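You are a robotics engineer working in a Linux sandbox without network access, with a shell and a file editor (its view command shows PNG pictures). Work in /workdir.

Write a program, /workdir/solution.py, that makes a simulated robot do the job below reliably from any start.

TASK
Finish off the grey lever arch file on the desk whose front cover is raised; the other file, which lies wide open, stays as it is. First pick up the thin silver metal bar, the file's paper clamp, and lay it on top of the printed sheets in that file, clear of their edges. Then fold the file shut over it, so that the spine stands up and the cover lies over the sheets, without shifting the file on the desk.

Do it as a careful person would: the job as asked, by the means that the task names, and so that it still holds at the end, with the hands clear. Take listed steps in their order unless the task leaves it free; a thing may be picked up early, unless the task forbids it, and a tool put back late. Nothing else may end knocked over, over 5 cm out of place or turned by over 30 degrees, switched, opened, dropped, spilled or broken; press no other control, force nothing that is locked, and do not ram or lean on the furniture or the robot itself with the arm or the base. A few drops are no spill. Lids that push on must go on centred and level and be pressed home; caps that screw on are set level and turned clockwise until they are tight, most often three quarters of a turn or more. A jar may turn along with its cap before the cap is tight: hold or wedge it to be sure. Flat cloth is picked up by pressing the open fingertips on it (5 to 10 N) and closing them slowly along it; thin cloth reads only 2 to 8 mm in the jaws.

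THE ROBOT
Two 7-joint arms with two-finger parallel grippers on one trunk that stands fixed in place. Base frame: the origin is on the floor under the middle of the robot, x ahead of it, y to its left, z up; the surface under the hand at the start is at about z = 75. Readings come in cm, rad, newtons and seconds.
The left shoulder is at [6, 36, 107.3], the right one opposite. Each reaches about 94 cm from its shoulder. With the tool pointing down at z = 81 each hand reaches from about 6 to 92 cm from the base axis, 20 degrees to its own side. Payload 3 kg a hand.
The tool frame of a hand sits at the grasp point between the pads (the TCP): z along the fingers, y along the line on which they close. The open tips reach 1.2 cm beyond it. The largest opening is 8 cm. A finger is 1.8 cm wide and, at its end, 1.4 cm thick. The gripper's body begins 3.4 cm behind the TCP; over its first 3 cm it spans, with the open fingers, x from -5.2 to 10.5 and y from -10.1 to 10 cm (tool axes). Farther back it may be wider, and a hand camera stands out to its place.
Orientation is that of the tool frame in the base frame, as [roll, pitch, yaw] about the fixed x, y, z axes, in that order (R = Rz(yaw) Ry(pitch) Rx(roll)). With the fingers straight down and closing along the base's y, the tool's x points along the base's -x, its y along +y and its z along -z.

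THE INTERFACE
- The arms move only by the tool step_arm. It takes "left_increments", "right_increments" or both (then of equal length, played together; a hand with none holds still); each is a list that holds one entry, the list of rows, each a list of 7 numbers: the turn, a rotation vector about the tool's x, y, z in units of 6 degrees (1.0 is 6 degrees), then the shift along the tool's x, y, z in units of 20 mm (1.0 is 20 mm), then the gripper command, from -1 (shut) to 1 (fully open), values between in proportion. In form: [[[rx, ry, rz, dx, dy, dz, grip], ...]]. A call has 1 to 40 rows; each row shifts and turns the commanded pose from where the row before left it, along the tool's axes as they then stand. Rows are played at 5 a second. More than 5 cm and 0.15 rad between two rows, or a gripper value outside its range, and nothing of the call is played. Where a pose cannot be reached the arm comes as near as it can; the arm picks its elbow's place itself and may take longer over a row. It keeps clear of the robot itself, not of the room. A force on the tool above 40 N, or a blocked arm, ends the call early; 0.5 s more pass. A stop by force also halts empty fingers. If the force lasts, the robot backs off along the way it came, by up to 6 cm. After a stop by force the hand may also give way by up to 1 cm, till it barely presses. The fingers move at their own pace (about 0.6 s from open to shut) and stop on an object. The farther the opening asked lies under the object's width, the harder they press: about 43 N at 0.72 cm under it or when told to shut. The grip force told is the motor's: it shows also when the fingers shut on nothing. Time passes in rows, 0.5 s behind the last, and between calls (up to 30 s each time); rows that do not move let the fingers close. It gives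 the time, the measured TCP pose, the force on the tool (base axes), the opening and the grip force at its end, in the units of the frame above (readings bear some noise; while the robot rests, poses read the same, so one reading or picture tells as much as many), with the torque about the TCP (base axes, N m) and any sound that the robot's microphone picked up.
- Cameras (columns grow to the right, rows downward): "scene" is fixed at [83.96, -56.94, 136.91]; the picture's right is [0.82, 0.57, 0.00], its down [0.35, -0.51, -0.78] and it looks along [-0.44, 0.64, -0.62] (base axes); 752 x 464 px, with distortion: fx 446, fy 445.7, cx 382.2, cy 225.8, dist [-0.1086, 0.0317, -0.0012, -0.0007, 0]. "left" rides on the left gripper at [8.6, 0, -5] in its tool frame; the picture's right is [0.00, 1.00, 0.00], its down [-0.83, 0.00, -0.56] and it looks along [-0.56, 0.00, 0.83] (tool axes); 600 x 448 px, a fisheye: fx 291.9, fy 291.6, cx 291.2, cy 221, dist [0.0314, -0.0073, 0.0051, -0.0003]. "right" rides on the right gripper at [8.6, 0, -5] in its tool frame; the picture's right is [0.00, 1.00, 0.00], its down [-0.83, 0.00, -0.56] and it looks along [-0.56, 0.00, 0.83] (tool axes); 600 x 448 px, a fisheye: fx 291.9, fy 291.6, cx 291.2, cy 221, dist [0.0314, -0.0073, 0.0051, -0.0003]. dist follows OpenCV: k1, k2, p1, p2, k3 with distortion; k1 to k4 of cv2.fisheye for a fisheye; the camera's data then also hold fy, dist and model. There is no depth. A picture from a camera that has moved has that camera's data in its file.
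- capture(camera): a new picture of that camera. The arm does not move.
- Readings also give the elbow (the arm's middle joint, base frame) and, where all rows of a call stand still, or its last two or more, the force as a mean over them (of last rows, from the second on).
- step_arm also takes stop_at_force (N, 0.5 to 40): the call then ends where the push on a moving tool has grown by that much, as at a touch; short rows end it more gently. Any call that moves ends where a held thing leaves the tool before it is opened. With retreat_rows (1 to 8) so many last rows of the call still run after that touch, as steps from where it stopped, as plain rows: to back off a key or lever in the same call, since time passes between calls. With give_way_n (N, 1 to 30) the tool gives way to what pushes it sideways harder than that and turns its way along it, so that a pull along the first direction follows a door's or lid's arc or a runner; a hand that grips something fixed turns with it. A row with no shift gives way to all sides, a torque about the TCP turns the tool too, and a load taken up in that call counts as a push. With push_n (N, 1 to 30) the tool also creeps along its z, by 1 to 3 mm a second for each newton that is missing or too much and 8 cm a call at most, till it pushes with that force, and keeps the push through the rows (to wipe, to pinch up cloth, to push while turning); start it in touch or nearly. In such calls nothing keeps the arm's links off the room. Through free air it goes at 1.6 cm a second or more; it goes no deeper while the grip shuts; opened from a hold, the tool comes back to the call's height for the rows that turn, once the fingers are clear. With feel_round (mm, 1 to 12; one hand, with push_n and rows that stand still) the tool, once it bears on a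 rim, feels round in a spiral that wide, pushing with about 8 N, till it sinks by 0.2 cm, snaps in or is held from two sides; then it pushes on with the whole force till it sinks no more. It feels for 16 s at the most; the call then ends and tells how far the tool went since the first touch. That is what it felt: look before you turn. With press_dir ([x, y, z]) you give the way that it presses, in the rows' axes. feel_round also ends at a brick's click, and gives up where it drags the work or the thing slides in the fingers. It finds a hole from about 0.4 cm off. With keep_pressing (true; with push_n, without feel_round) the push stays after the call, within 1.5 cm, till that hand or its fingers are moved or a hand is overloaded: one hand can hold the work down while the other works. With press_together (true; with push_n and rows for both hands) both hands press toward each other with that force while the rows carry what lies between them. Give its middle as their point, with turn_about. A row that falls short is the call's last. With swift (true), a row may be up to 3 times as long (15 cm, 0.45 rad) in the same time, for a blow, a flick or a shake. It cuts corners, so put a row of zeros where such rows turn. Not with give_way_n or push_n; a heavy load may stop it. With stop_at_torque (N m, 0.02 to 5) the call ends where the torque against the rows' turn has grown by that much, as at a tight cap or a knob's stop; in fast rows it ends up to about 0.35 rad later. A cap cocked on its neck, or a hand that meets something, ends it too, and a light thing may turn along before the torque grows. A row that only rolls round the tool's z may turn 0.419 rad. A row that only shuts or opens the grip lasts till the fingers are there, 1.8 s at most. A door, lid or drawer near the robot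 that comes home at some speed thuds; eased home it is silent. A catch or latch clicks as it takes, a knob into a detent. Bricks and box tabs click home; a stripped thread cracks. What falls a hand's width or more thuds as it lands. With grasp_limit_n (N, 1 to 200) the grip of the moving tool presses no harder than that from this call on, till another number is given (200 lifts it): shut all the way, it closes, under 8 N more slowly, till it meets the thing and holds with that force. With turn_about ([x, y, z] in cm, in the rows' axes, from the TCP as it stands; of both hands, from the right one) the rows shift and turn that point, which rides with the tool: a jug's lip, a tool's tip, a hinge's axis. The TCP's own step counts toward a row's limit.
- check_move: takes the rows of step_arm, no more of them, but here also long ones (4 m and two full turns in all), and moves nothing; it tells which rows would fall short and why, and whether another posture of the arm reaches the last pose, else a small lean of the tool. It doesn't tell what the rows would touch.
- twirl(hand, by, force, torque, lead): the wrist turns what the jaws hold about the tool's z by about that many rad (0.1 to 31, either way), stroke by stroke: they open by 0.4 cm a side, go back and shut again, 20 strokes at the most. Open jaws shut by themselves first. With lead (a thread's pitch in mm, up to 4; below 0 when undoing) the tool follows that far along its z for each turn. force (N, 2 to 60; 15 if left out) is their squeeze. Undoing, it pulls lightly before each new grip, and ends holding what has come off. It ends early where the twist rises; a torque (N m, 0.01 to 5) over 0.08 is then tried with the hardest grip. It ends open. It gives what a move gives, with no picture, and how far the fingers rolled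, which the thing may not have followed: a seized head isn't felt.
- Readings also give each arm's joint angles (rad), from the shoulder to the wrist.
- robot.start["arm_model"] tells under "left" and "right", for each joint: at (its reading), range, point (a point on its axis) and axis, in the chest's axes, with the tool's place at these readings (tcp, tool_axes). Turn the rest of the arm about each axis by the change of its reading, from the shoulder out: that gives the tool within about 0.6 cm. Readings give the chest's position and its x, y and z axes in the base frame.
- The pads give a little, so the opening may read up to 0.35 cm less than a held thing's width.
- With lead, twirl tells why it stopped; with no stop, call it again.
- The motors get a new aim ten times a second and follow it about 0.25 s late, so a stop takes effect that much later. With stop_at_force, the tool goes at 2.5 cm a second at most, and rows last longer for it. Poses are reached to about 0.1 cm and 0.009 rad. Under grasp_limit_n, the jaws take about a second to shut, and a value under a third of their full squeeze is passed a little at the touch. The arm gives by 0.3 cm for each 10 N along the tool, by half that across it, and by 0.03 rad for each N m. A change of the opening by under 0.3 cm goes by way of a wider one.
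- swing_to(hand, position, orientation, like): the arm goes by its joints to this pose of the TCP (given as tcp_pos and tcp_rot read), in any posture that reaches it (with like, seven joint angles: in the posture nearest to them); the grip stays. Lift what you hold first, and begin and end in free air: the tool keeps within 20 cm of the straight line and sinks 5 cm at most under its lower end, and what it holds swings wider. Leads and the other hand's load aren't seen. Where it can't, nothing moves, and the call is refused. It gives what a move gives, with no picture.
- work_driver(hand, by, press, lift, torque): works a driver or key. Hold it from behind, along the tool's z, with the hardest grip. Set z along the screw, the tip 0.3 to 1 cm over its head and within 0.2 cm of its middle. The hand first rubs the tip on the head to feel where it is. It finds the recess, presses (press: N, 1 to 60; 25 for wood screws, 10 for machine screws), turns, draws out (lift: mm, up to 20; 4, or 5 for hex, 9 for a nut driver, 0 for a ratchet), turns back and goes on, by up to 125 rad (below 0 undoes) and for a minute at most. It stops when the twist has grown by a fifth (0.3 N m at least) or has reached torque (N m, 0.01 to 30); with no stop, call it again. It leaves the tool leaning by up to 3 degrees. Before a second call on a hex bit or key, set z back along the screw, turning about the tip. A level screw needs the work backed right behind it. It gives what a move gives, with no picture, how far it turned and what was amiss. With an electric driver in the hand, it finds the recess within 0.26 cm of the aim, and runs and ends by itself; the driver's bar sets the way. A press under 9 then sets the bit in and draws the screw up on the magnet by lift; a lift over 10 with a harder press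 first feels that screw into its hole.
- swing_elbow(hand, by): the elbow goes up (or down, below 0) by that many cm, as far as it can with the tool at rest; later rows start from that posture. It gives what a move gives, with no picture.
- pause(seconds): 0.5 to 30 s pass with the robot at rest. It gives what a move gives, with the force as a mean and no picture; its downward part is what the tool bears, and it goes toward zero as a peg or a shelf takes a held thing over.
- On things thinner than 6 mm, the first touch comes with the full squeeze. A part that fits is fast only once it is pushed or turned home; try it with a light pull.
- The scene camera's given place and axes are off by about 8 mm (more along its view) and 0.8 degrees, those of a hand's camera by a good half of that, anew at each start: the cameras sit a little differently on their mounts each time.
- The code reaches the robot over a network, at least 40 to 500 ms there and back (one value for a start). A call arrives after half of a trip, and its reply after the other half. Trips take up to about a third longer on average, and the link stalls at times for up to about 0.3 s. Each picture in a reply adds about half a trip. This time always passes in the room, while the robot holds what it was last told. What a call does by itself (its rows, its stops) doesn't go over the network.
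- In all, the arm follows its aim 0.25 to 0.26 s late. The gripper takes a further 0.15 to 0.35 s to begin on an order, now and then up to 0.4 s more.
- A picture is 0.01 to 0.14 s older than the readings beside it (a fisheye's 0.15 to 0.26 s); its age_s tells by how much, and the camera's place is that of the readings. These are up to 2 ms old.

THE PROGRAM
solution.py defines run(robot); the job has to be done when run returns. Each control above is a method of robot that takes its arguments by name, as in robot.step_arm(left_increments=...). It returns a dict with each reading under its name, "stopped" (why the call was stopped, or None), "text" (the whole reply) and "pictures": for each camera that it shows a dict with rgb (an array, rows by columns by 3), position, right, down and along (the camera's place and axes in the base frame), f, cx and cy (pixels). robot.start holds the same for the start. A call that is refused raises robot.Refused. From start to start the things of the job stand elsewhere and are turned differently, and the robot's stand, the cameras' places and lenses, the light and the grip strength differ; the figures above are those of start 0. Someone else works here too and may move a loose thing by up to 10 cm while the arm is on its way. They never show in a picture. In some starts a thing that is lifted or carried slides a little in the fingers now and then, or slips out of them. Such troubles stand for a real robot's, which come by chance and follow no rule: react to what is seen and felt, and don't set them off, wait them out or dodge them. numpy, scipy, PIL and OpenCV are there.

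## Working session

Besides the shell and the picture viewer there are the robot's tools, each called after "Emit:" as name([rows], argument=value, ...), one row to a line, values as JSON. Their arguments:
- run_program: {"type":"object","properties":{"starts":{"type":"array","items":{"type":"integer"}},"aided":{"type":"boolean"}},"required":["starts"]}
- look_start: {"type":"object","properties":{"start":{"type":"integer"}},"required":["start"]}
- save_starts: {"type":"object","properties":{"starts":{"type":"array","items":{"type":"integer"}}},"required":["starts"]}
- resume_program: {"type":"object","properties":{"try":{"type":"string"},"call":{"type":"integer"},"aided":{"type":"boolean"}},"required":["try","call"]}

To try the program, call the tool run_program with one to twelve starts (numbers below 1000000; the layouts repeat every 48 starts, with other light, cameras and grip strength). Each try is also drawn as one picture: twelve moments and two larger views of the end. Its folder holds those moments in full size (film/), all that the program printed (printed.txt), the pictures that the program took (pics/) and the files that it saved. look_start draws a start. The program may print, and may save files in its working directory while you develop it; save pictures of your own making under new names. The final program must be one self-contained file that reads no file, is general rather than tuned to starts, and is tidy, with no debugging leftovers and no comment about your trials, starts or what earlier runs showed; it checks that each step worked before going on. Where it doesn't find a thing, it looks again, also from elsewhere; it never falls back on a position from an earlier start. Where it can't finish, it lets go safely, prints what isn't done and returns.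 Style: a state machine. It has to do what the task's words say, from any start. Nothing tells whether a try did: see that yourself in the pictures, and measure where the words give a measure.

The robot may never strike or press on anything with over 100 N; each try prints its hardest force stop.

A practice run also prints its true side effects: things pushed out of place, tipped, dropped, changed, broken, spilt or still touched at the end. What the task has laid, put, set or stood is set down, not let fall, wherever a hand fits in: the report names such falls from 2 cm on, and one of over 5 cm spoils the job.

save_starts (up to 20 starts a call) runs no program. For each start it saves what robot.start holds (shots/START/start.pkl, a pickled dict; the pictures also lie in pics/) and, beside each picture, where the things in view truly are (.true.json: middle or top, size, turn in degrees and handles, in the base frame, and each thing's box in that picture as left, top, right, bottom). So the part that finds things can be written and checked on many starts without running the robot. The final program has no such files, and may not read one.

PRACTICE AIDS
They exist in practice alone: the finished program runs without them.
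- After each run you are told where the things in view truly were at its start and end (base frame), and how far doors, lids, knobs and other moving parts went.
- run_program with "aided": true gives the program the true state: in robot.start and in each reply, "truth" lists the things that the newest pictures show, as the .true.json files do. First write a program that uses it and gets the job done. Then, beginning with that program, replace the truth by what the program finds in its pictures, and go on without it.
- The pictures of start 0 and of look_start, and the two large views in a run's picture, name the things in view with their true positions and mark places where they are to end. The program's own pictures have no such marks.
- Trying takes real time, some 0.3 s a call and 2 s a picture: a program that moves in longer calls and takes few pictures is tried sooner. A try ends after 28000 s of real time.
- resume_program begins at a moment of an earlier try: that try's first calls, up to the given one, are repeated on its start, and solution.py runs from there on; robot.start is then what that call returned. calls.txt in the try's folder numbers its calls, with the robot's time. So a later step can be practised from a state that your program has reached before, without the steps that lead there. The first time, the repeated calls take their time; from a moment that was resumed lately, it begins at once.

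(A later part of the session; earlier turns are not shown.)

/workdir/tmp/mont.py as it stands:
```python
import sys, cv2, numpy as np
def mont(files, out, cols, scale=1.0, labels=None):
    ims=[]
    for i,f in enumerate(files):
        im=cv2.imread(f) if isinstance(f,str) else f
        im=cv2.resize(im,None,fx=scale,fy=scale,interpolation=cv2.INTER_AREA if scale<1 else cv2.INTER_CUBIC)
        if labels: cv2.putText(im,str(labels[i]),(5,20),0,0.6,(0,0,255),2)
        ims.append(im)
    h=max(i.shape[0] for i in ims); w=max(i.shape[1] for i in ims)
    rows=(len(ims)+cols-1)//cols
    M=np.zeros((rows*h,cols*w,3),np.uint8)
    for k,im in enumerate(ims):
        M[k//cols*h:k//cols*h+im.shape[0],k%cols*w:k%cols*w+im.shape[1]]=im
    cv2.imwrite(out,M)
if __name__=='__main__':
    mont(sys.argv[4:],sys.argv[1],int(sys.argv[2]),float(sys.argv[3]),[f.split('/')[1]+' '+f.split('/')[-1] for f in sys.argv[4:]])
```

View /workdir/start0/pics/000_scene.png

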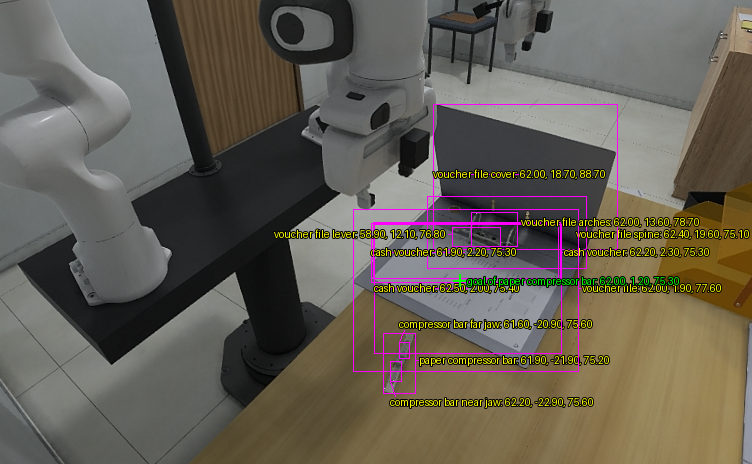

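```bash
cd /workdir && for i in 2 3 4 5; do echo "#### e$i"; cat dev/e$i.py; done; ls runs runs/*/ | head -80; python -c "
import pickle,json
st=pickle.load(open('shots/0/start.pkl','rb'))
print(st.keys()); print({k:(v if k!='rgb' else v.shape) for k,v in st['pictures']['right'].items()})
print(json.dumps(json.load(open('shots/0/pics/000_scene.true.json')))[:3500])
"
```

```text
#### e2
def tilt(th): return rotv([th,0,0])@DOWN
def run(robot):
    A=Arm(robot,'right'); L=Arm(robot,'left')
    L.go([45,48,112])
    r=robot.start
    for z in (85,79,78.5):
        b=truth(r,'paper compressor bar'); c=np.array(b['centre']); yaw=np.radians(b['yaw'])
        ax=np.array([-np.sin(yaw),np.cos(yaw),0])
        if ax[0]<0: ax=-ax
        R=down(np.arctan2(ax[1],ax[0]))
        A.grip=0
        A.go([*c[:2],z],R); A.say()
        r=robot.capture(camera='right')
    r=A.go([*c[:2],75.5],R,step=0.3,stop_at_force=3); A.say('touch')
    robot.capture(camera='right')
    A.go(A.p+[0,0,0.08]); A.say()
    r=A.jaws(0,4); A.say('shut')
    robot.capture(camera='right')
    A.go(A.p+[0,0,1.7],step=1); A.say()
    r=robot.capture(camera='right'); print(truth(r,'paper compressor bar'))
    g=truth(robot.start,'voucher file posts')['top']
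    A.go([g[0],g[1]-1,A.p[2]],DOWN,step=2); A.say()
    r=robot.capture(camera='right'); print(truth(r,'paper compressor bar'))
    r=A.go([g[0],g[1]-1,75.5],DOWN,step=0.3,stop_at_force=3); A.say('set')
    A.jaws(3.5); A.say()
    A.go(A.p+[0,0,8]); A.say()
    r=robot.capture(camera='right'); print(truth(r,'paper compressor bar'))
    A.go(A.p+[0,-5,22]); A.say()
    r=robot.capture(camera='right'); print(truth(r,'paper compressor bar'))
    P1=np.array(truth(robot.start,'voucher file spine')['pivot'])
    def edge(s):
        a=np.radians(s); b=a+np.radians(108)
        return P1+7*np.array([0,np.cos(a),np.sin(a)])+28*np.array([0,np.cos(b),np.sin(b)])
    def pose(s,th,w,side,depth):
        R=tilt(np.radians(th))
        return edge(s)+R[:,2]*(depth-1.2)+R[:,1]*side*w/2,R
    def rep(tag):
        r=robot.capture(camera='scene'); s=truth(r,'voucher file spine'); c=truth(r,'voucher file cover'); f=truth(r,'voucher file')
        print(tag,'spine',s and s['now'],'cover',c and (c['now'],c['handles']),'file',f and (f['centre'],f['yaw']),'p',A.p,'f',A.r.get('right_mean force'),A.r['stopped'])
    def go(ps):
        A.play(A.rows([ps],step=0.8)+[[0,0,0,0,0,0,A.grip]]*3)
    A.grip=1
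    A.go(*pose(0,18,8,0,-4)); robot.capture(camera='right')
    A.go(*pose(0,18,8,0,2.0),step=1); robot.capture(camera='right'); rep('in')
    A.jaws(2.0); robot.capture(camera='right'); rep('cage')
    for s in (4,8,12,16,20,26,32):
        go(pose(s,18+s*0.8,2,0,2.0)); rep(s)
    robot.capture(camera='right')
    for k in range(1,7):
        w=2+k; A.grip=w/4-1
        go(pose(32,44,w,(w-1)/w,2.0))
    rep('opened'); robot.capture(camera='right')
    for s in (40,50,60,66,72,76,79,82):
        go(pose(s,44,8,1,2.0 if s<70 else 1.5)); rep(s)
    robot.capture(camera='right')
    for k in range(4):
        go((A.p+[0,-0.6,0],A.R)); rep('out')
    A.go(A.p+[0,-5,10]); rep('end')
#### e3
def tilt(th): return rotv([th,0,0])@DOWN
def run(robot):
    A=Arm(robot,'right'); L=Arm(robot,'left')
    P1=np.array([62,16.1,75.1]); gx=-3
    def edge(s,a):
        s=np.radians(s); b=np.radians(a)
        return P1+[gx,0,0]+7*np.array([0,np.cos(s),np.sin(s)])+28*np.array([0,np.cos(b),np.sin(b)])
    def pose(s,a,th,off,depth):
        R=tilt(np.radians(th))
        return edge(s,a)+R[:,2]*(depth-1.2)+R[:,1]*off,R
    def rep(tag):
        r=robot.capture(camera='scene'); s=truth(r,'voucher file spine'); c=truth(r,'voucher file cover'); f=truth(r,'voucher file')
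        print(tag,'sp',s and s['now'],'co',c and (c['now'],c['handles'][0][1:]),'file',f and (f['centre'][:2],f['yaw']),'p',A.p,'w',A.w,'f',A.r.get('right_mean force'),A.r['stopped'], [l for l in A.r['text'].split('\n') if 'ound' in l or 'hear' in l])
    def go(*ps,**kw):
        A.play(A.rows(ps,step=1.2,turn=0.06)+[[0,0,0,0,0,0,A.grip]]*3,**kw)
    A.grip=1
    A.go(*pose(0,108,18,0,-4))
    A.go(*pose(0,108,18,0,2.0),step=1); rep('in')
    A.jaws(1.0); A.jaws(0,grasp_limit_n=8); rep('pinch')
    for s,a in ((10,116),(25,128),(45,142),(65,154),(80,163),(88,167),(91,168)):
        go(pose(s,a,a-90,0,2.0)); rep((s,a))
    print(A.r['right_joint angles'],A.r['right_elbow'])
    robot.capture(camera='right')
    rows=[]
    for k in range(1,9):
        w=k; A.grip=w/4-1
        go(pose(91,168,76,(w-0.25)/2,2.0))
    rep('opened'); robot.capture(camera='right')
    for a,th in ((174,76),(178,76),(181,72),(184,66),(187,58),(190,50)):
        go(pose(91,a,th,3.9,2.0 if a<180 else 1.5)); rep(a)
    print(A.r['right_joint angles'],A.r['right_elbow'])
    for k in range(3):
        go((A.p+[0,-1,0],A.R)); rep('out')
    A.go(A.p+[0,-7,0]); A.go(A.p+[0,0,12]); rep('end')
#### e4
def tilt(th): return rotv([th,0,0])@DOWN
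def run(robot):
    A=Arm(robot,'right'); L=Arm(robot,'left')
    def rep(tag,H):
        r=robot.capture(camera='scene'); s=truth(r,'voucher file spine'); c=truth(r,'voucher file cover'); f=truth(r,'voucher file')
        print(tag,'sp',s and s['now'],'co',c and (c['now'],c['handles'][0][1:]),'file',f and (f['centre'][:2],f['yaw']),'p',H.p,'fR',H.r.get('right_mean force'),'fL',H.r.get('left_mean force'),(H.r['stopped'] or '')[:20], [l for l in H.r['text'].split('\n') if 'hear' in l])
    def go(H,*ps,step=1.2,**kw):
        H.play(H.rows(ps,step=step,turn=0.1)+[[0,0,0,0,0,0,H.grip]]*3,**kw)
    A.say()
    go(A,(A.p+[0,-0.5,-0.8],A.R)); rep('down',A)
    go(A,(A.p+[0,-9,0],A.R)); rep('out',A)
    B=rotv([np.radians(40),0,0])@down(-np.pi/2)
    print(B)
    tip=lambda y,z: np.array([62,y,z])-B[:,2]*1.2
    go(A,(A.p+[0,-2,6],A.R),(tip(-20,84),B),step=3); robot.capture(camera='right')
    go(A,(tip(-20,77),B),step=2); robot.capture(camera='right'); rep('low',A)
    go(A,(tip(-10.7,77),B)); rep('in',A); robot.capture(camera='right')
    go(A,(tip(-10.7,75),B),step=0.2,stop_at_force=4); rep('touch',A)
    go(A,(A.p+[0,0,-0.15],B)); rep('press',A); print(A.r['right_joint angles'])
    Q=down(-np.pi/2)
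    go(L,([62,26,92],Q),step=4); robot.capture(camera='left')
    go(L,([62,22,81.2],Q),step=2); rep('left',L); robot.capture(camera='left')
    for y in (19.5,19,18.5,18,17.6,17.3,17,16.7,16.4):
        go(L,([62,y,81.2],Q),step=0.2,stop_at_force=6); rep(y,L)
    robot.capture(camera='left')
    go(L,(L.p+[0,2,0],Q)); rep('left off',L)
    go(A,(A.p+[0,0,0.6],B),(A.p+[0,-8,0.6],B)); rep('right off',A)
    L.grip=-1
    go(L,(L.p+[0,0,5],Q),([62,10,86],Q)); 
    for F in (3,6,10,15):
        go(L,([62,10,80],Q),step=0.15,stop_at_force=F); rep(F,L)
    go(L,([62,10,88],Q)); rep('end',L); robot.capture(camera='left')
#### e5
def tilt(th): return rotv([th,0,0])@DOWN
def run(robot):
    A=Arm(robot,'right'); L=Arm(robot,'left')
    def rep(tag,H):
        r=robot.capture(camera='scene'); s=truth(r,'voucher file spine'); c=truth(r,'voucher file cover'); f=truth(r,'voucher file')
        e=truth(r,'voucher file lower eyelet spring')
        print(tag,'sp',s and s['now'],'co',c and (c['now'],c['handles'][0][1:]),'file',f and (f['centre'][:2],f['yaw']),e and e['now'],'p',H.p,'fR',H.r.get('right_mean force'),'fL',H.r.get('left_mean force'),(H.r['stopped'] or '')[:20], [l for l in H.r['text'].split('\n') if 'hear' in l])
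    def go(H,*ps,step=1.2,**kw):
        H.play(H.rows(ps,step=step,turn=0.1)+[[0,0,0,0,0,0,H.grip]]*3,**kw)
    A.say()
    go(A,(A.p+[0,-0.5,-0.8],A.R))
    go(A,(A.p+[0,-9,0],A.R))
    B=rotv([np.radians(40),0,0])@down(-np.pi/2)
    tip=lambda y,z,B=B: np.array([62,y,z])-B[:,2]*1.2
    go(A,(A.p+[0,-2,6],A.R),(tip(-20,84),B),step=3)
    go(A,(tip(-20,77),B),step=2)
    go(A,(tip(-10.7,77),B))
    Q=rotv([np.radians(-30),0,0])@down(np.pi/2)
    go(L,(tip(26,92,Q),Q),step=4); robot.capture(camera='left')
    go(L,(tip(20.5,80.3,Q),Q),step=2); rep('left',L); robot.capture(camera='left')
    go(A,(tip(-10.7,75),B),step=0.2,stop_at_force=4); rep('touch',A)
    r=A.play([[0,0,0,0,0,0,1]]*6,push_n=15,keep_pressing=True,press_dir=list(B.T@[0,0,-1.])); print(r['text']); rep('press',A)
    for y in (19,18.5,18,17.7,17.4,17.2,17,16.8,16.6,16.4,16.2):
        go(L,(tip(y,80.3,Q),Q),step=0.2); rep(y,L)
        if L.r['left_mean force'][1]>9: break
    robot.capture(camera='left')
    go(L,(L.p+[0,2,0],Q)); rep('left off',L)
    L.grip=-1
    Q=down(np.pi/2)
    go(L,(L.p+[0,0,6],L.R),([62,9,86],Q)); robot.capture(camera='left')
    go(L,([62,9,83.4],Q)); rep('over',L)
    for k in range(8):
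        go(L,([62,9,83.1-0.15*k],Q),step=0.1); rep(k,L)
        if L.r['left_mean force'][2]>20: break
    go(L,([62,10,88],Q)); rep('up',L); robot.capture(camera='left')
    A.take(L.r)
    go(A,(A.p+[0,0,0.6],B),(A.p+[0,-8,0.6],B)); rep('right off',A)
runs:
003_start0
004_start34
005_start34
006_start34
007_start34
008_start34

runs/003_start0/:
calls.txt
film
film.png
pics
printed.txt
solution.py

runs/004_start34/:
calls.txt
film
film.png
pics
printed.txt
solution.py

runs/005_start34/:
calls.txt
film
film.png
pics
printed.txt
solution.py

runs/006_start34/:
calls.txt
film
film.png
pics
printed.txt
solution.py

runs/007_start34/:
calls.txt
film
film.png
pics
printed.txt
solution.py

runs/008_start34/:
calls.txt
film
film.png
pics
printed.txt
solution.py
dict_keys(['stopped', 'text', 'time', 'left_tcp_pos', 'left_tcp_rot', 'left_force', 'left_torque', 'left_gripper_width', 'left_grip_force', 'left_joint angles', 'left_elbow', 'right_tcp_pos', 'right_tcp_rot', 'right_force', 'right_torque', 'right_gripper_width', 'right_grip_force', 'right_joint angles', 'right_elbow', 'chest position', 'chest axes', 'pictures', 'arm_model'])
{'position': array([ 47.05, -16.15, 109.02]), 'right': array([8.e-04, 1.e+00, 6.e-04]), 'down': array([ 0.8275, -0.0011,  0.5614]), 'along': array([ 0.5614, -0.    , -0.8275]), 'f': 291.9, 'cx': 291.2, 'cy': 221.0, 'fy': 291.6, 'dist': array([ 0.0314, -0.0073,  0.0051, -0.0003]), 'model': 'fisheye', 'age_s': 0.239, 'rgb': (448, 600, 3)}
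{"time_s": 0.0, "things": [{"name": "paper compressor bar", "centre": [61.9, -21.9, 75.2], "size": [1.5, 11.8, 0.5], "yaw": 15.0, "tilt": 0, "foot_top_z": [75.0, 75.5], "box": [383, 333, 415, 393]}, {"name": "voucher file posts", "top": [62.0, 1.2, 75.3], "size": [22.0, 31.0], "yaw": -90.0}, {"name": "voucher file spine", "centre": [62.4, 19.6, 75.1], "handles": [[44.9, 19.6, 75.1]], "moves": "turns", "axis": [1.0, 0.0, 0.0], "pivot": [62.0, 16.1, 75.1], "now": 0.0, "shut_open": [90.0, 0.0], "box": [427, 196, 586, 268]}, {"name": "voucher file cover", "centre": [62.0, 18.7, 88.7], "handles": [[62.0, 14.4, 101.6]], "moves": "turns", "axis": [1.0, 0.0, 0.0], "pivot": [62.0, 23.1, 75.1], "now": 108.0, "shut_open": [101.0, 0.0], "box": [433, 104, 617, 249]}, {"name": "compressor bar far jaw", "centre": [61.6, -20.9, 75.6], "moves": "slides", "axis": [-0.26, 0.97, 0.0], "now": 0.06, "shut_open": [0.0, -0.2], "box": [399, 342, 409, 358]}, {"name": "compressor bar near jaw", "centre": [62.2, -22.9, 75.6], "moves": "slides", "axis": [0.26, -0.97, 0.0], "now": 0.06, "shut_open": [0.0, -0.2], "box": [390, 361, 401, 381]}, {"name": "cash voucher", "centre": [62.5, 2.0, 75.4], "corners": [[77.3, -9.7, 75.3], [77.6, 11.3, 75.3], [47.9, 11.7, 75.3], [47.6, -9.3, 75.3]], "top_z": 75.5, "own_corners": [[47.9, 11.7, 75.3], [47.6, -9.3, 75.3], [77.3, -9.7, 75.3], [77.6, 11.3, 75.3]], "lies_open": 1.0, "box": [374, 224, 561, 353]}, {"name": "cash voucher", "centre": [61.9, 2.2, 75.3], "corners": [[76.8, -9.2, 75.3], [76.7, 11.8, 75.3], [47.0, 11.7, 75.3], [47.1, -9.3, 75.3]], "top_z": 75.4, "own_corners": [[47.0, 11.7, 75.3], [47.1, -9.3, 75.3], [76.8, -9.2, 75.3], [76.7, 11.8, 75.3]], "lies_open": 1.0, "box": [371, 223, 558, 282]}, {"name": "cash voucher", "centre": [62.2, 2.3, 75.3], "corners":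 [[76.9, -9.4, 75.3], [77.2, 11.6, 75.3], [47.5, 12.0, 75.3], [47.2, -9.0, 75.3]], "top_z": 75.4, "own_corners": [[47.5, 12.0, 75.3], [47.2, -9.0, 75.3], [76.9, -9.4, 75.3], [77.2, 11.6, 75.3]], "lies_open": 1.0, "box": [373, 222, 560, 278]}, {"name": "voucher file", "centre": [62.0, 1.9, 77.6], "size": [28.1, 35.0, 5.3], "yaw": -90.0, "tilt": 0, "foot_top_z": [75.0, 80.3], "box": [353, 209, 578, 371]}, {"name": "voucher file arches", "centre": [62.0, 13.6, 78.7], "moves": "turns", "axis": [-1.0, 0.0, 0.0], "pivot": [62.0, 14.8, 75.6], "now": -0.0, "shut_open": [0.0, 25.0], "box": [471, 212, 517, 246]}, {"name": "voucher file lever", "centre": [58.9, 12.1, 76.8], "handles": [[54.1, 11.3, 76.9]], "moves": "turns", "axis": [0.0, 1.0, 0.0], "pivot": [63.9, 12.0, 76.8], "now": -0.0, "shut_open": [0.0, 68.0], "box": [452, 227, 500, 246]}]}
```

```bash
cd /workdir && cat runs/008_start34/printed.txt | cut -c1-260; ls runs/008_start34/pics runs/004_start34/pics | head -120
```

```text
 t 73.5 p [61.95 -6.55 84.4 ] rot [2.375, 0.002, -3.138] w 7.94 f [-0.6 -0.5 -0.4] stop None
left sp 70.6 co (107.7, [-9.4, 82.5]) file ([62.0, 1.9], -90.0) 0.0 p [61.91 21.06 81.23] fR [0.17, 0.14, 0.13] fL [-0.06, -0.12, -0.22]  []
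touch sp 70.6 co (107.7, [-9.4, 82.5]) file ([62.0, 1.9], -90.0) 0.0 p [ 62.14 -12.36  76.7 ] fR None fL None stopped in row 8 (ri []
press sp 70.7 co (107.7, [-9.4, 82.5]) file ([62.0, 1.9], -90.0) 0.0 p [ 62.27 -12.48  76.55] fR [-0.53, -1.53, 13.13] fL [0.27, 0.07, -0.06]  []
19 sp 70.8 co (107.6, [-9.4, 82.5]) file ([62.0, 1.9], -90.0) -0.0 p [61.89 19.64 81.25] fR [-0.19, -1.91, 15.34] fL [0.05, -0.12, -0.23]  []
18.5 sp 74.8 co (105.2, [-9.9, 81.8]) file ([62.0, 1.9], -90.0) 0.0 p [61.91 19.18 81.32] fR [0.28, -1.81, 15.67] fL [-0.13, 0.04, -0.04]  []
18 sp 82.3 co (102.1, [-10.7, 79.9]) file ([62.0, 1.9], -90.0) 0.03 p [61.86 18.67 81.31] fR [-0.03, -1.75, 15.14] fL [0.03, -0.22, -0.07]  []
17.7 sp 82.4 co (102.0, [-10.7, 79.9]) file ([62.0, 2.0], -90.0) 0.03 p [61.89 18.39 81.31] fR [0.39, -1.88, 15.44] fL [0.06, 0.51, 0.01]  []
17.4 sp 83.5 co (101.7, [-10.8, 79.5]) file ([62.0, 1.9], -90.0) 0.06 p [61.93 18.23 81.23] fR [0.55, -2.53, 14.42] fL [0.2, 4.35, -0.59]  []
17.2 sp 84.7 co (101.8, [-10.9, 78.9]) file ([62.0, 1.9], -90.0) 0.07 p [61.97 18.11 81.24] fR [0.2, -3.24, 14.21] fL [-0.09, 5.57, -0.1]  []
17 sp 86.6 co (101.6, [-11.0, 78.1]) file ([62.0, 1.9], -90.0) 0.07 p [61.98 17.96 81.26] fR [0.33, -3.34, 14.16] fL [0.17, 4.99, -0.13]  []
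16.8 sp 88.9 co (102.0, [-11.1, 76.8]) file ([62.0, 2.0], -90.0) 0.0 p [61.96 17.72 81.3 ] fR [-0.07, -3.45, 14.52] fL [-0.24, 6.55, 0.09]  []
16.6 sp 88.9 co (102.0, [-11.1, 76.8]) file ([62.0, 2.0], -90.0) -0.0 p [62.03 17.72 81.28] fR [0.71, -3.43, 14.03] fL [-0.17, 10.07, -0.44]  []
16.4 sp 88.9 co (102.0, [-11.1, 76.8]) file ([62.0, 2.0], -90.0) -0.0 p [62.02 17.72 81.29] fR [0.27, -3.7, 15.36] fL [0.01, 12.06, -0.89]  []
16.2 sp 89.0 co (101.9, [-11.3, 76.8]) file ([62.0, 1.8], -90.0) 0.0 p [62.05 17.54 81.26] fR [-0.23, -5.81, 14.61] fL [-0.06, 15.44, 0.22]  []
16 sp 89.0 co (101.9, [-11.3, 76.8]) file ([62.0, 1.8], -90.0) -0.0 p [62.07 17.53 81.29] fR [-0.44, -6.53, 13.83] fL [-1.08, 17.74, -0.06]  []
15.8 sp 89.0 co (101.9, [-11.4, 76.8]) file ([62.0, 1.7], -90.0) -0.0 p [62.12 17.41 81.32] fR [-1.06, -8.23, 14.77] fL [-0.19, 19.05, 0.37]  []
left off sp 88.8 co (102.0, [-11.4, 76.8]) file ([62.0, 1.7], -90.0) -0.0 p [61.9  18.35 81.32] fR [-1.61, -8.58, 14.63] fL [0.02, 0.08, -0.06]  []
unload sp 89.1 co (102.0, [-11.2, 76.7]) file ([62.0, 1.9], -90.0) None p [ 62.25 -12.68  76.53] fR [-0.11, -6.6, 7.79] fL [0.02, -0.03, -0.15]  []
unload sp 89.1 co (102.0, [-10.9, 76.7]) file ([61.9, 2.2], -90.0) None p [ 62.11 -12.42  76.51] fR [-0.34, -1.8, 0.62] fL [-0.02, -0.13, 0.02]  []
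unload sp 88.8 co (102.0, [-10.9, 76.9]) file ([61.9, 2.2], -90.0) None p [ 62.11 -12.42  76.69] fR [0.07, -0.45, -0.56] fL [-0.27, 0.09, -0.05]  []
right off sp 91.0 co (102.5, [-10.9, 75.6]) file ([61.9, 2.2], -90.0) None p [ 62.21 -15.53  80.49] fR [0.08, -0.18, 0.01] fL [0.29, -0.01, -0.02]  []
runs/004_start34/pics:
000_left.json
000_left.png
000_right.json
000_right.png
000_scene.json
000_scene.png
004_right.json
004_right.png
006_right.json
006_right.png
008_right.json
008_right.png
011_right.json
011_right.png
014_right.json
014_right.png
016_right.json
016_right.png
019_right.json
019_right.png
024_right.json
024_right.png
026_right.json
026_right.png
028_right.json
028_right.png
031_right.json
031_right.png
032_scene.json
032_scene.png
034_right.json
034_right.png
035_scene.json
035_scene.png
037_scene.json
037_scene.png
039_scene.json
039_scene.png
041_scene.json
041_scene.png
043_scene.json
043_scene.png
045_scene.json
045_scene.png
047_scene.json
047_scene.png
049_scene.json
049_scene.png
050_right.json
050_right.png
058_scene.json
058_scene.png
059_right.json
059_right.png
061_scene.json
061_scene.png
063_scene.json
063_scene.png
065_scene.json
065_scene.png
067_scene.json
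067_scene.png
069_scene.json
069_scene.png
071_scene.json
071_scene.png
073_scene.json
073_scene.png
075_scene.json
075_scene.png
076_right.json
076_right.png
078_scene.json
078_scene.png
080_scene.json
080_scene.png
082_scene.json
082_scene.png
084_scene.json
084_scene.png
086_scene.json
086_scene.png

runs/008_start34/pics:
078_scene.json
078_scene.png
087_left.json
087_left.png
089_scene.json
089_scene.png
090_left.json
090_left.png
092_scene.json
092_scene.png
094_scene.json
094_scene.png
096_scene.json
096_scene.png
098_scene.json
098_scene.png
100_scene.json
100_scene.png
102_scene.json
102_scene.png
104_scene.json
104_scene.png
106_scene.json
106_scene.png
108_scene.json
108_scene.png
110_scene.json
110_scene.png
112_scene.json
112_scene.png
114_scene.json
114_scene.png
116_scene.json
116_scene.png
118_scene.json
```

```bash
cd /workdir && cat runs/004_start34/printed.txt | cut -c1-240; python tmp/mont.py tmp/m1.png 3 0.85 runs/004_start34/pics/{004,006,016,024,026,028,031,034,050}_right.png
```

```text
 t 5.5 p [ 72.66 -28.41  85.03] rot [-3.138, -0.004, 1.621] w 3.98 f [-0.3  0.1  0.4] stop None
 t 7.1 p [ 72.83 -28.36  78.95] rot [3.136, 0.007, 1.625] w 3.98 f [ 0.2 -0.5  0.2] stop None
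 t 8.2 p [ 72.86 -28.36  78.51] rot [-3.136, -0.002, 1.625] w 3.98 f [ 0.3  0.2 -0.1] stop None
touch t 11.2 p [ 72.91 -28.44  76.25] rot [3.138, -0.002, 1.625] w 3.98 f [0.  0.5 0.7] stop stopped in row 10 (right hand): the force on the tool changed by as much as was asked; the commanded pose now lies on the row's line, as far along 
 t 12.4 p [ 72.94 -28.46  76.35] rot [3.138, -0.002, 1.625] w 3.98 f [ 0.5 -0.9  0.6] stop None
shut t 14.5 p [ 72.93 -28.46  76.35] rot [3.138, -0.002, 1.625] w 1.39 f [0.5 0.3 0.3] stop None
 t 15.8 p [ 72.85 -28.55  78.01] rot [3.138, -0.002, 1.625] w 1.39 f [ 0.3 -0.4 -0.6] stop None
{'name': 'paper compressor bar', 'centre': [72.9, -28.5, 76.9], 'size': [1.5, 11.8, 0.5], 'yaw': 3.0, 'tilt': 0, 'foot_top_z': [76.7, 77.1]}
 t 20.1 p [62.21  0.37 77.99] rot [3.141, 0.0, 3.138] w 1.39 f [ 0.5  0.3 -0.6] stop None
{'name': 'paper compressor bar', 'centre': [62.2, 0.4, 76.9], 'size': [1.5, 11.8, 0.5], 'yaw': 90.0, 'tilt': 0, 'foot_top_z': [76.7, 77.1]}
set t 22.5 p [62.06  0.24 76.63] rot [3.14, 0.0, 3.136] w 1.39 f [-0.3 -0.7  1.9] stop stopped in row 7 (right hand): the force on the tool changed by as much as was asked; the commanded pose now lies on the row's line, as far along as the 
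 t 24.1 p [62.06  0.24 76.64] rot [3.14, 0.0, 3.136] w 3.51 f [-0.3 -0.1  0.4] stop None
 t 25.4 p [61.98  0.16 84.52] rot [3.14, 0.0, 3.136] w 3.51 f [ 0.3 -0.4 -0.3] stop None
{'name': 'paper compressor bar', 'centre': [62.0, 0.2, 75.6], 'size': [1.5, 11.8, 0.5], 'yaw': 90.0, 'tilt': 0, 'foot_top_z': [75.3, 75.8]}
 t 28.0 p [ 62.08  -4.66 106.61] rot [3.14, 0.0, 3.136] w 3.51 f [ 0.5  0.3 -0.4] stop None
{'name': 'paper compressor bar', 'centre': [62.0, 0.2, 75.6], 'size': [1.5, 11.8, 0.5], 'yaw': 90.0, 'tilt': 0, 'foot_top_z': [75.3, 75.8]}
in spine 0.0 cover (108.0, [[62.0, 14.4, 101.6]]) file ([62.0, 1.9, 77.6], -90.0) p [ 61.99  14.57 100.87] f None None
cage spine 0.0 cover (108.0, [[62.0, 14.4, 101.6]]) file ([62.0, 1.9, 77.6], -90.0) p [ 62.01  14.55 100.85] f [-0.14, -0.1, 0.06] None
4 spine 2.0 cover (108.0, [[62.0, 13.5, 101.5]]) file ([62.0, 1.9, 77.6], -90.0) p [ 62.    12.88 100.71] f [-0.3, 0.02, 0.35] None
8 spine 5.9 cover (108.0, [[62.0, 11.7, 101.3]]) file ([62.0, 1.9, 77.6], -90.0) p [ 61.99  11.12 100.55] f [0.19, 0.01, 0.1] None
12 spine 9.9 cover (108.0, [[62.0, 9.9, 100.9]]) file ([62.0, 1.9, 77.6], -90.0) p [ 61.95   9.36 100.07] f [0.18, -0.03, -0.08] None
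16 spine 14.3 cover (108.0, [[62.0, 8.0, 100.4]]) file ([62.0, 1.9, 77.6], -90.0) p [62.05  7.59 99.46] f [0.28, -0.3, -0.12] None
20 spine 21.9 cover (108.0, [[62.0, 4.7, 99.1]]) file ([62.0, 1.9, 77.6], -90.0) p [61.88  5.86 98.92] f [-0.23, 0.17, -0.39] None
26 spine 28.0 cover (108.0, [[62.0, 2.2, 97.7]]) file ([62.0, 1.9, 77.6], -90.0) p [62.12  3.4  97.69] f [-0.11, 0.09, -0.2] None
32 spine 33.9 cover (108.0, [[62.0, 0.0, 96.2]]) file ([62.0, 1.9, 77.6], -90.0) p [61.99  1.27 96.13] f [0.05, 0.03, -0.49] None
opened spine 32.7 cover (108.0, [[62.0, 0.4, 96.5]]) file ([62.0, 1.9, 77.6], -90.0) p [61.99  3.65 98.69] f [-0.15, -0.02, -0.04] None
40 spine 39.6 cover (108.0, [[62.0, -2.0, 94.5]]) file ([62.0, 1.9, 77.6], -90.0) p [61.94  1.16 96.69] f [-0.21, -0.03, -0.69] None
50 spine 49.6 cover (108.0, [[62.0, -5.2, 91.0]]) file ([62.0, 1.9, 77.6], -90.0) p [62.09 -1.76 93.16] f [-0.17, -0.19, -0.06] None
60 spine 60.2 cover (108.0, [[62.0, -7.7, 86.8]]) file ([62.0, 1.9, 77.6], -90.0) p [61.96 -4.47 89.07] f [0.25, -0.41, -0.82] None
66 spine 65.9 cover (108.0, [[62.0, -8.8, 84.4]]) file ([62.0, 1.9, 77.6], -90.0) p [62.   -5.51 86.62] f [-0.15, 0.34, -0.76] None
72 spine 70.6 cover (107.7, [[62.0, -9.4, 82.5]]) file ([62.0, 1.9, 77.6], -90.0) p [61.96 -6.55 84.38] f [-0.08, -0.06, -0.17] None
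76 spine 70.6 cover (107.7, [[62.0, -9.4, 82.5]]) file ([62.0, 1.9, 77.6], -90.0) p [61.99 -7.12 82.54] f [-0.19, -0.03, 0.17] None
79 spine 70.6 cover (107.7, [[62.0, -9.4, 82.5]]) file ([62.0, 1.9, 77.6], -90.0) p [62.02 -7.26 81.15] f [0.12, 0.12, 0.09] None
82 spine 71.2 cover (107.6, [[62.0, -9.5, 82.3]]) file ([62.0, 1.9, 77.6], -90.0) p [62.08 -7.29 80.36] f [-0.73, 0.94, 15.19] None
out spine 72.1 cover (107.0, [[62.0, -9.6, 82.2]]) file ([62.0, 1.9, 77.6], -90.0) p [62.09 -7.84 80.3 ] f [-0.25, 2.02, 13.16] None
out spine 77.4 cover (103.8, [[62.0, -10.3, 81.3]]) file ([62.0, 1.9, 77.6], -90.0) p [62.03 -8.55 79.88] f [0.84, 1.51, 3.56] None
out spine 77.6 cover (103.7, [[61.9, -10.8, 81.3]]) file ([61.9, 1.4, 77.6], -90.0) p [61.98 -9.11 79.81] f [-0.55, 1.96, 6.14] None
out spine 77.8 cover (103.6, [[61.9, -11.4, 81.2]]) file ([62.0, 0.8, 77.6], -90.0) p [61.97 -9.67 79.82] f [-0.02, 2.26, 6.23] None
end spine 78.0 cover (103.5, [[61.9, -11.5, 81.2]]) file ([61.9, 0.8, 77.6], -90.0) p [ 62.01 -14.89  89.72] f None None
```

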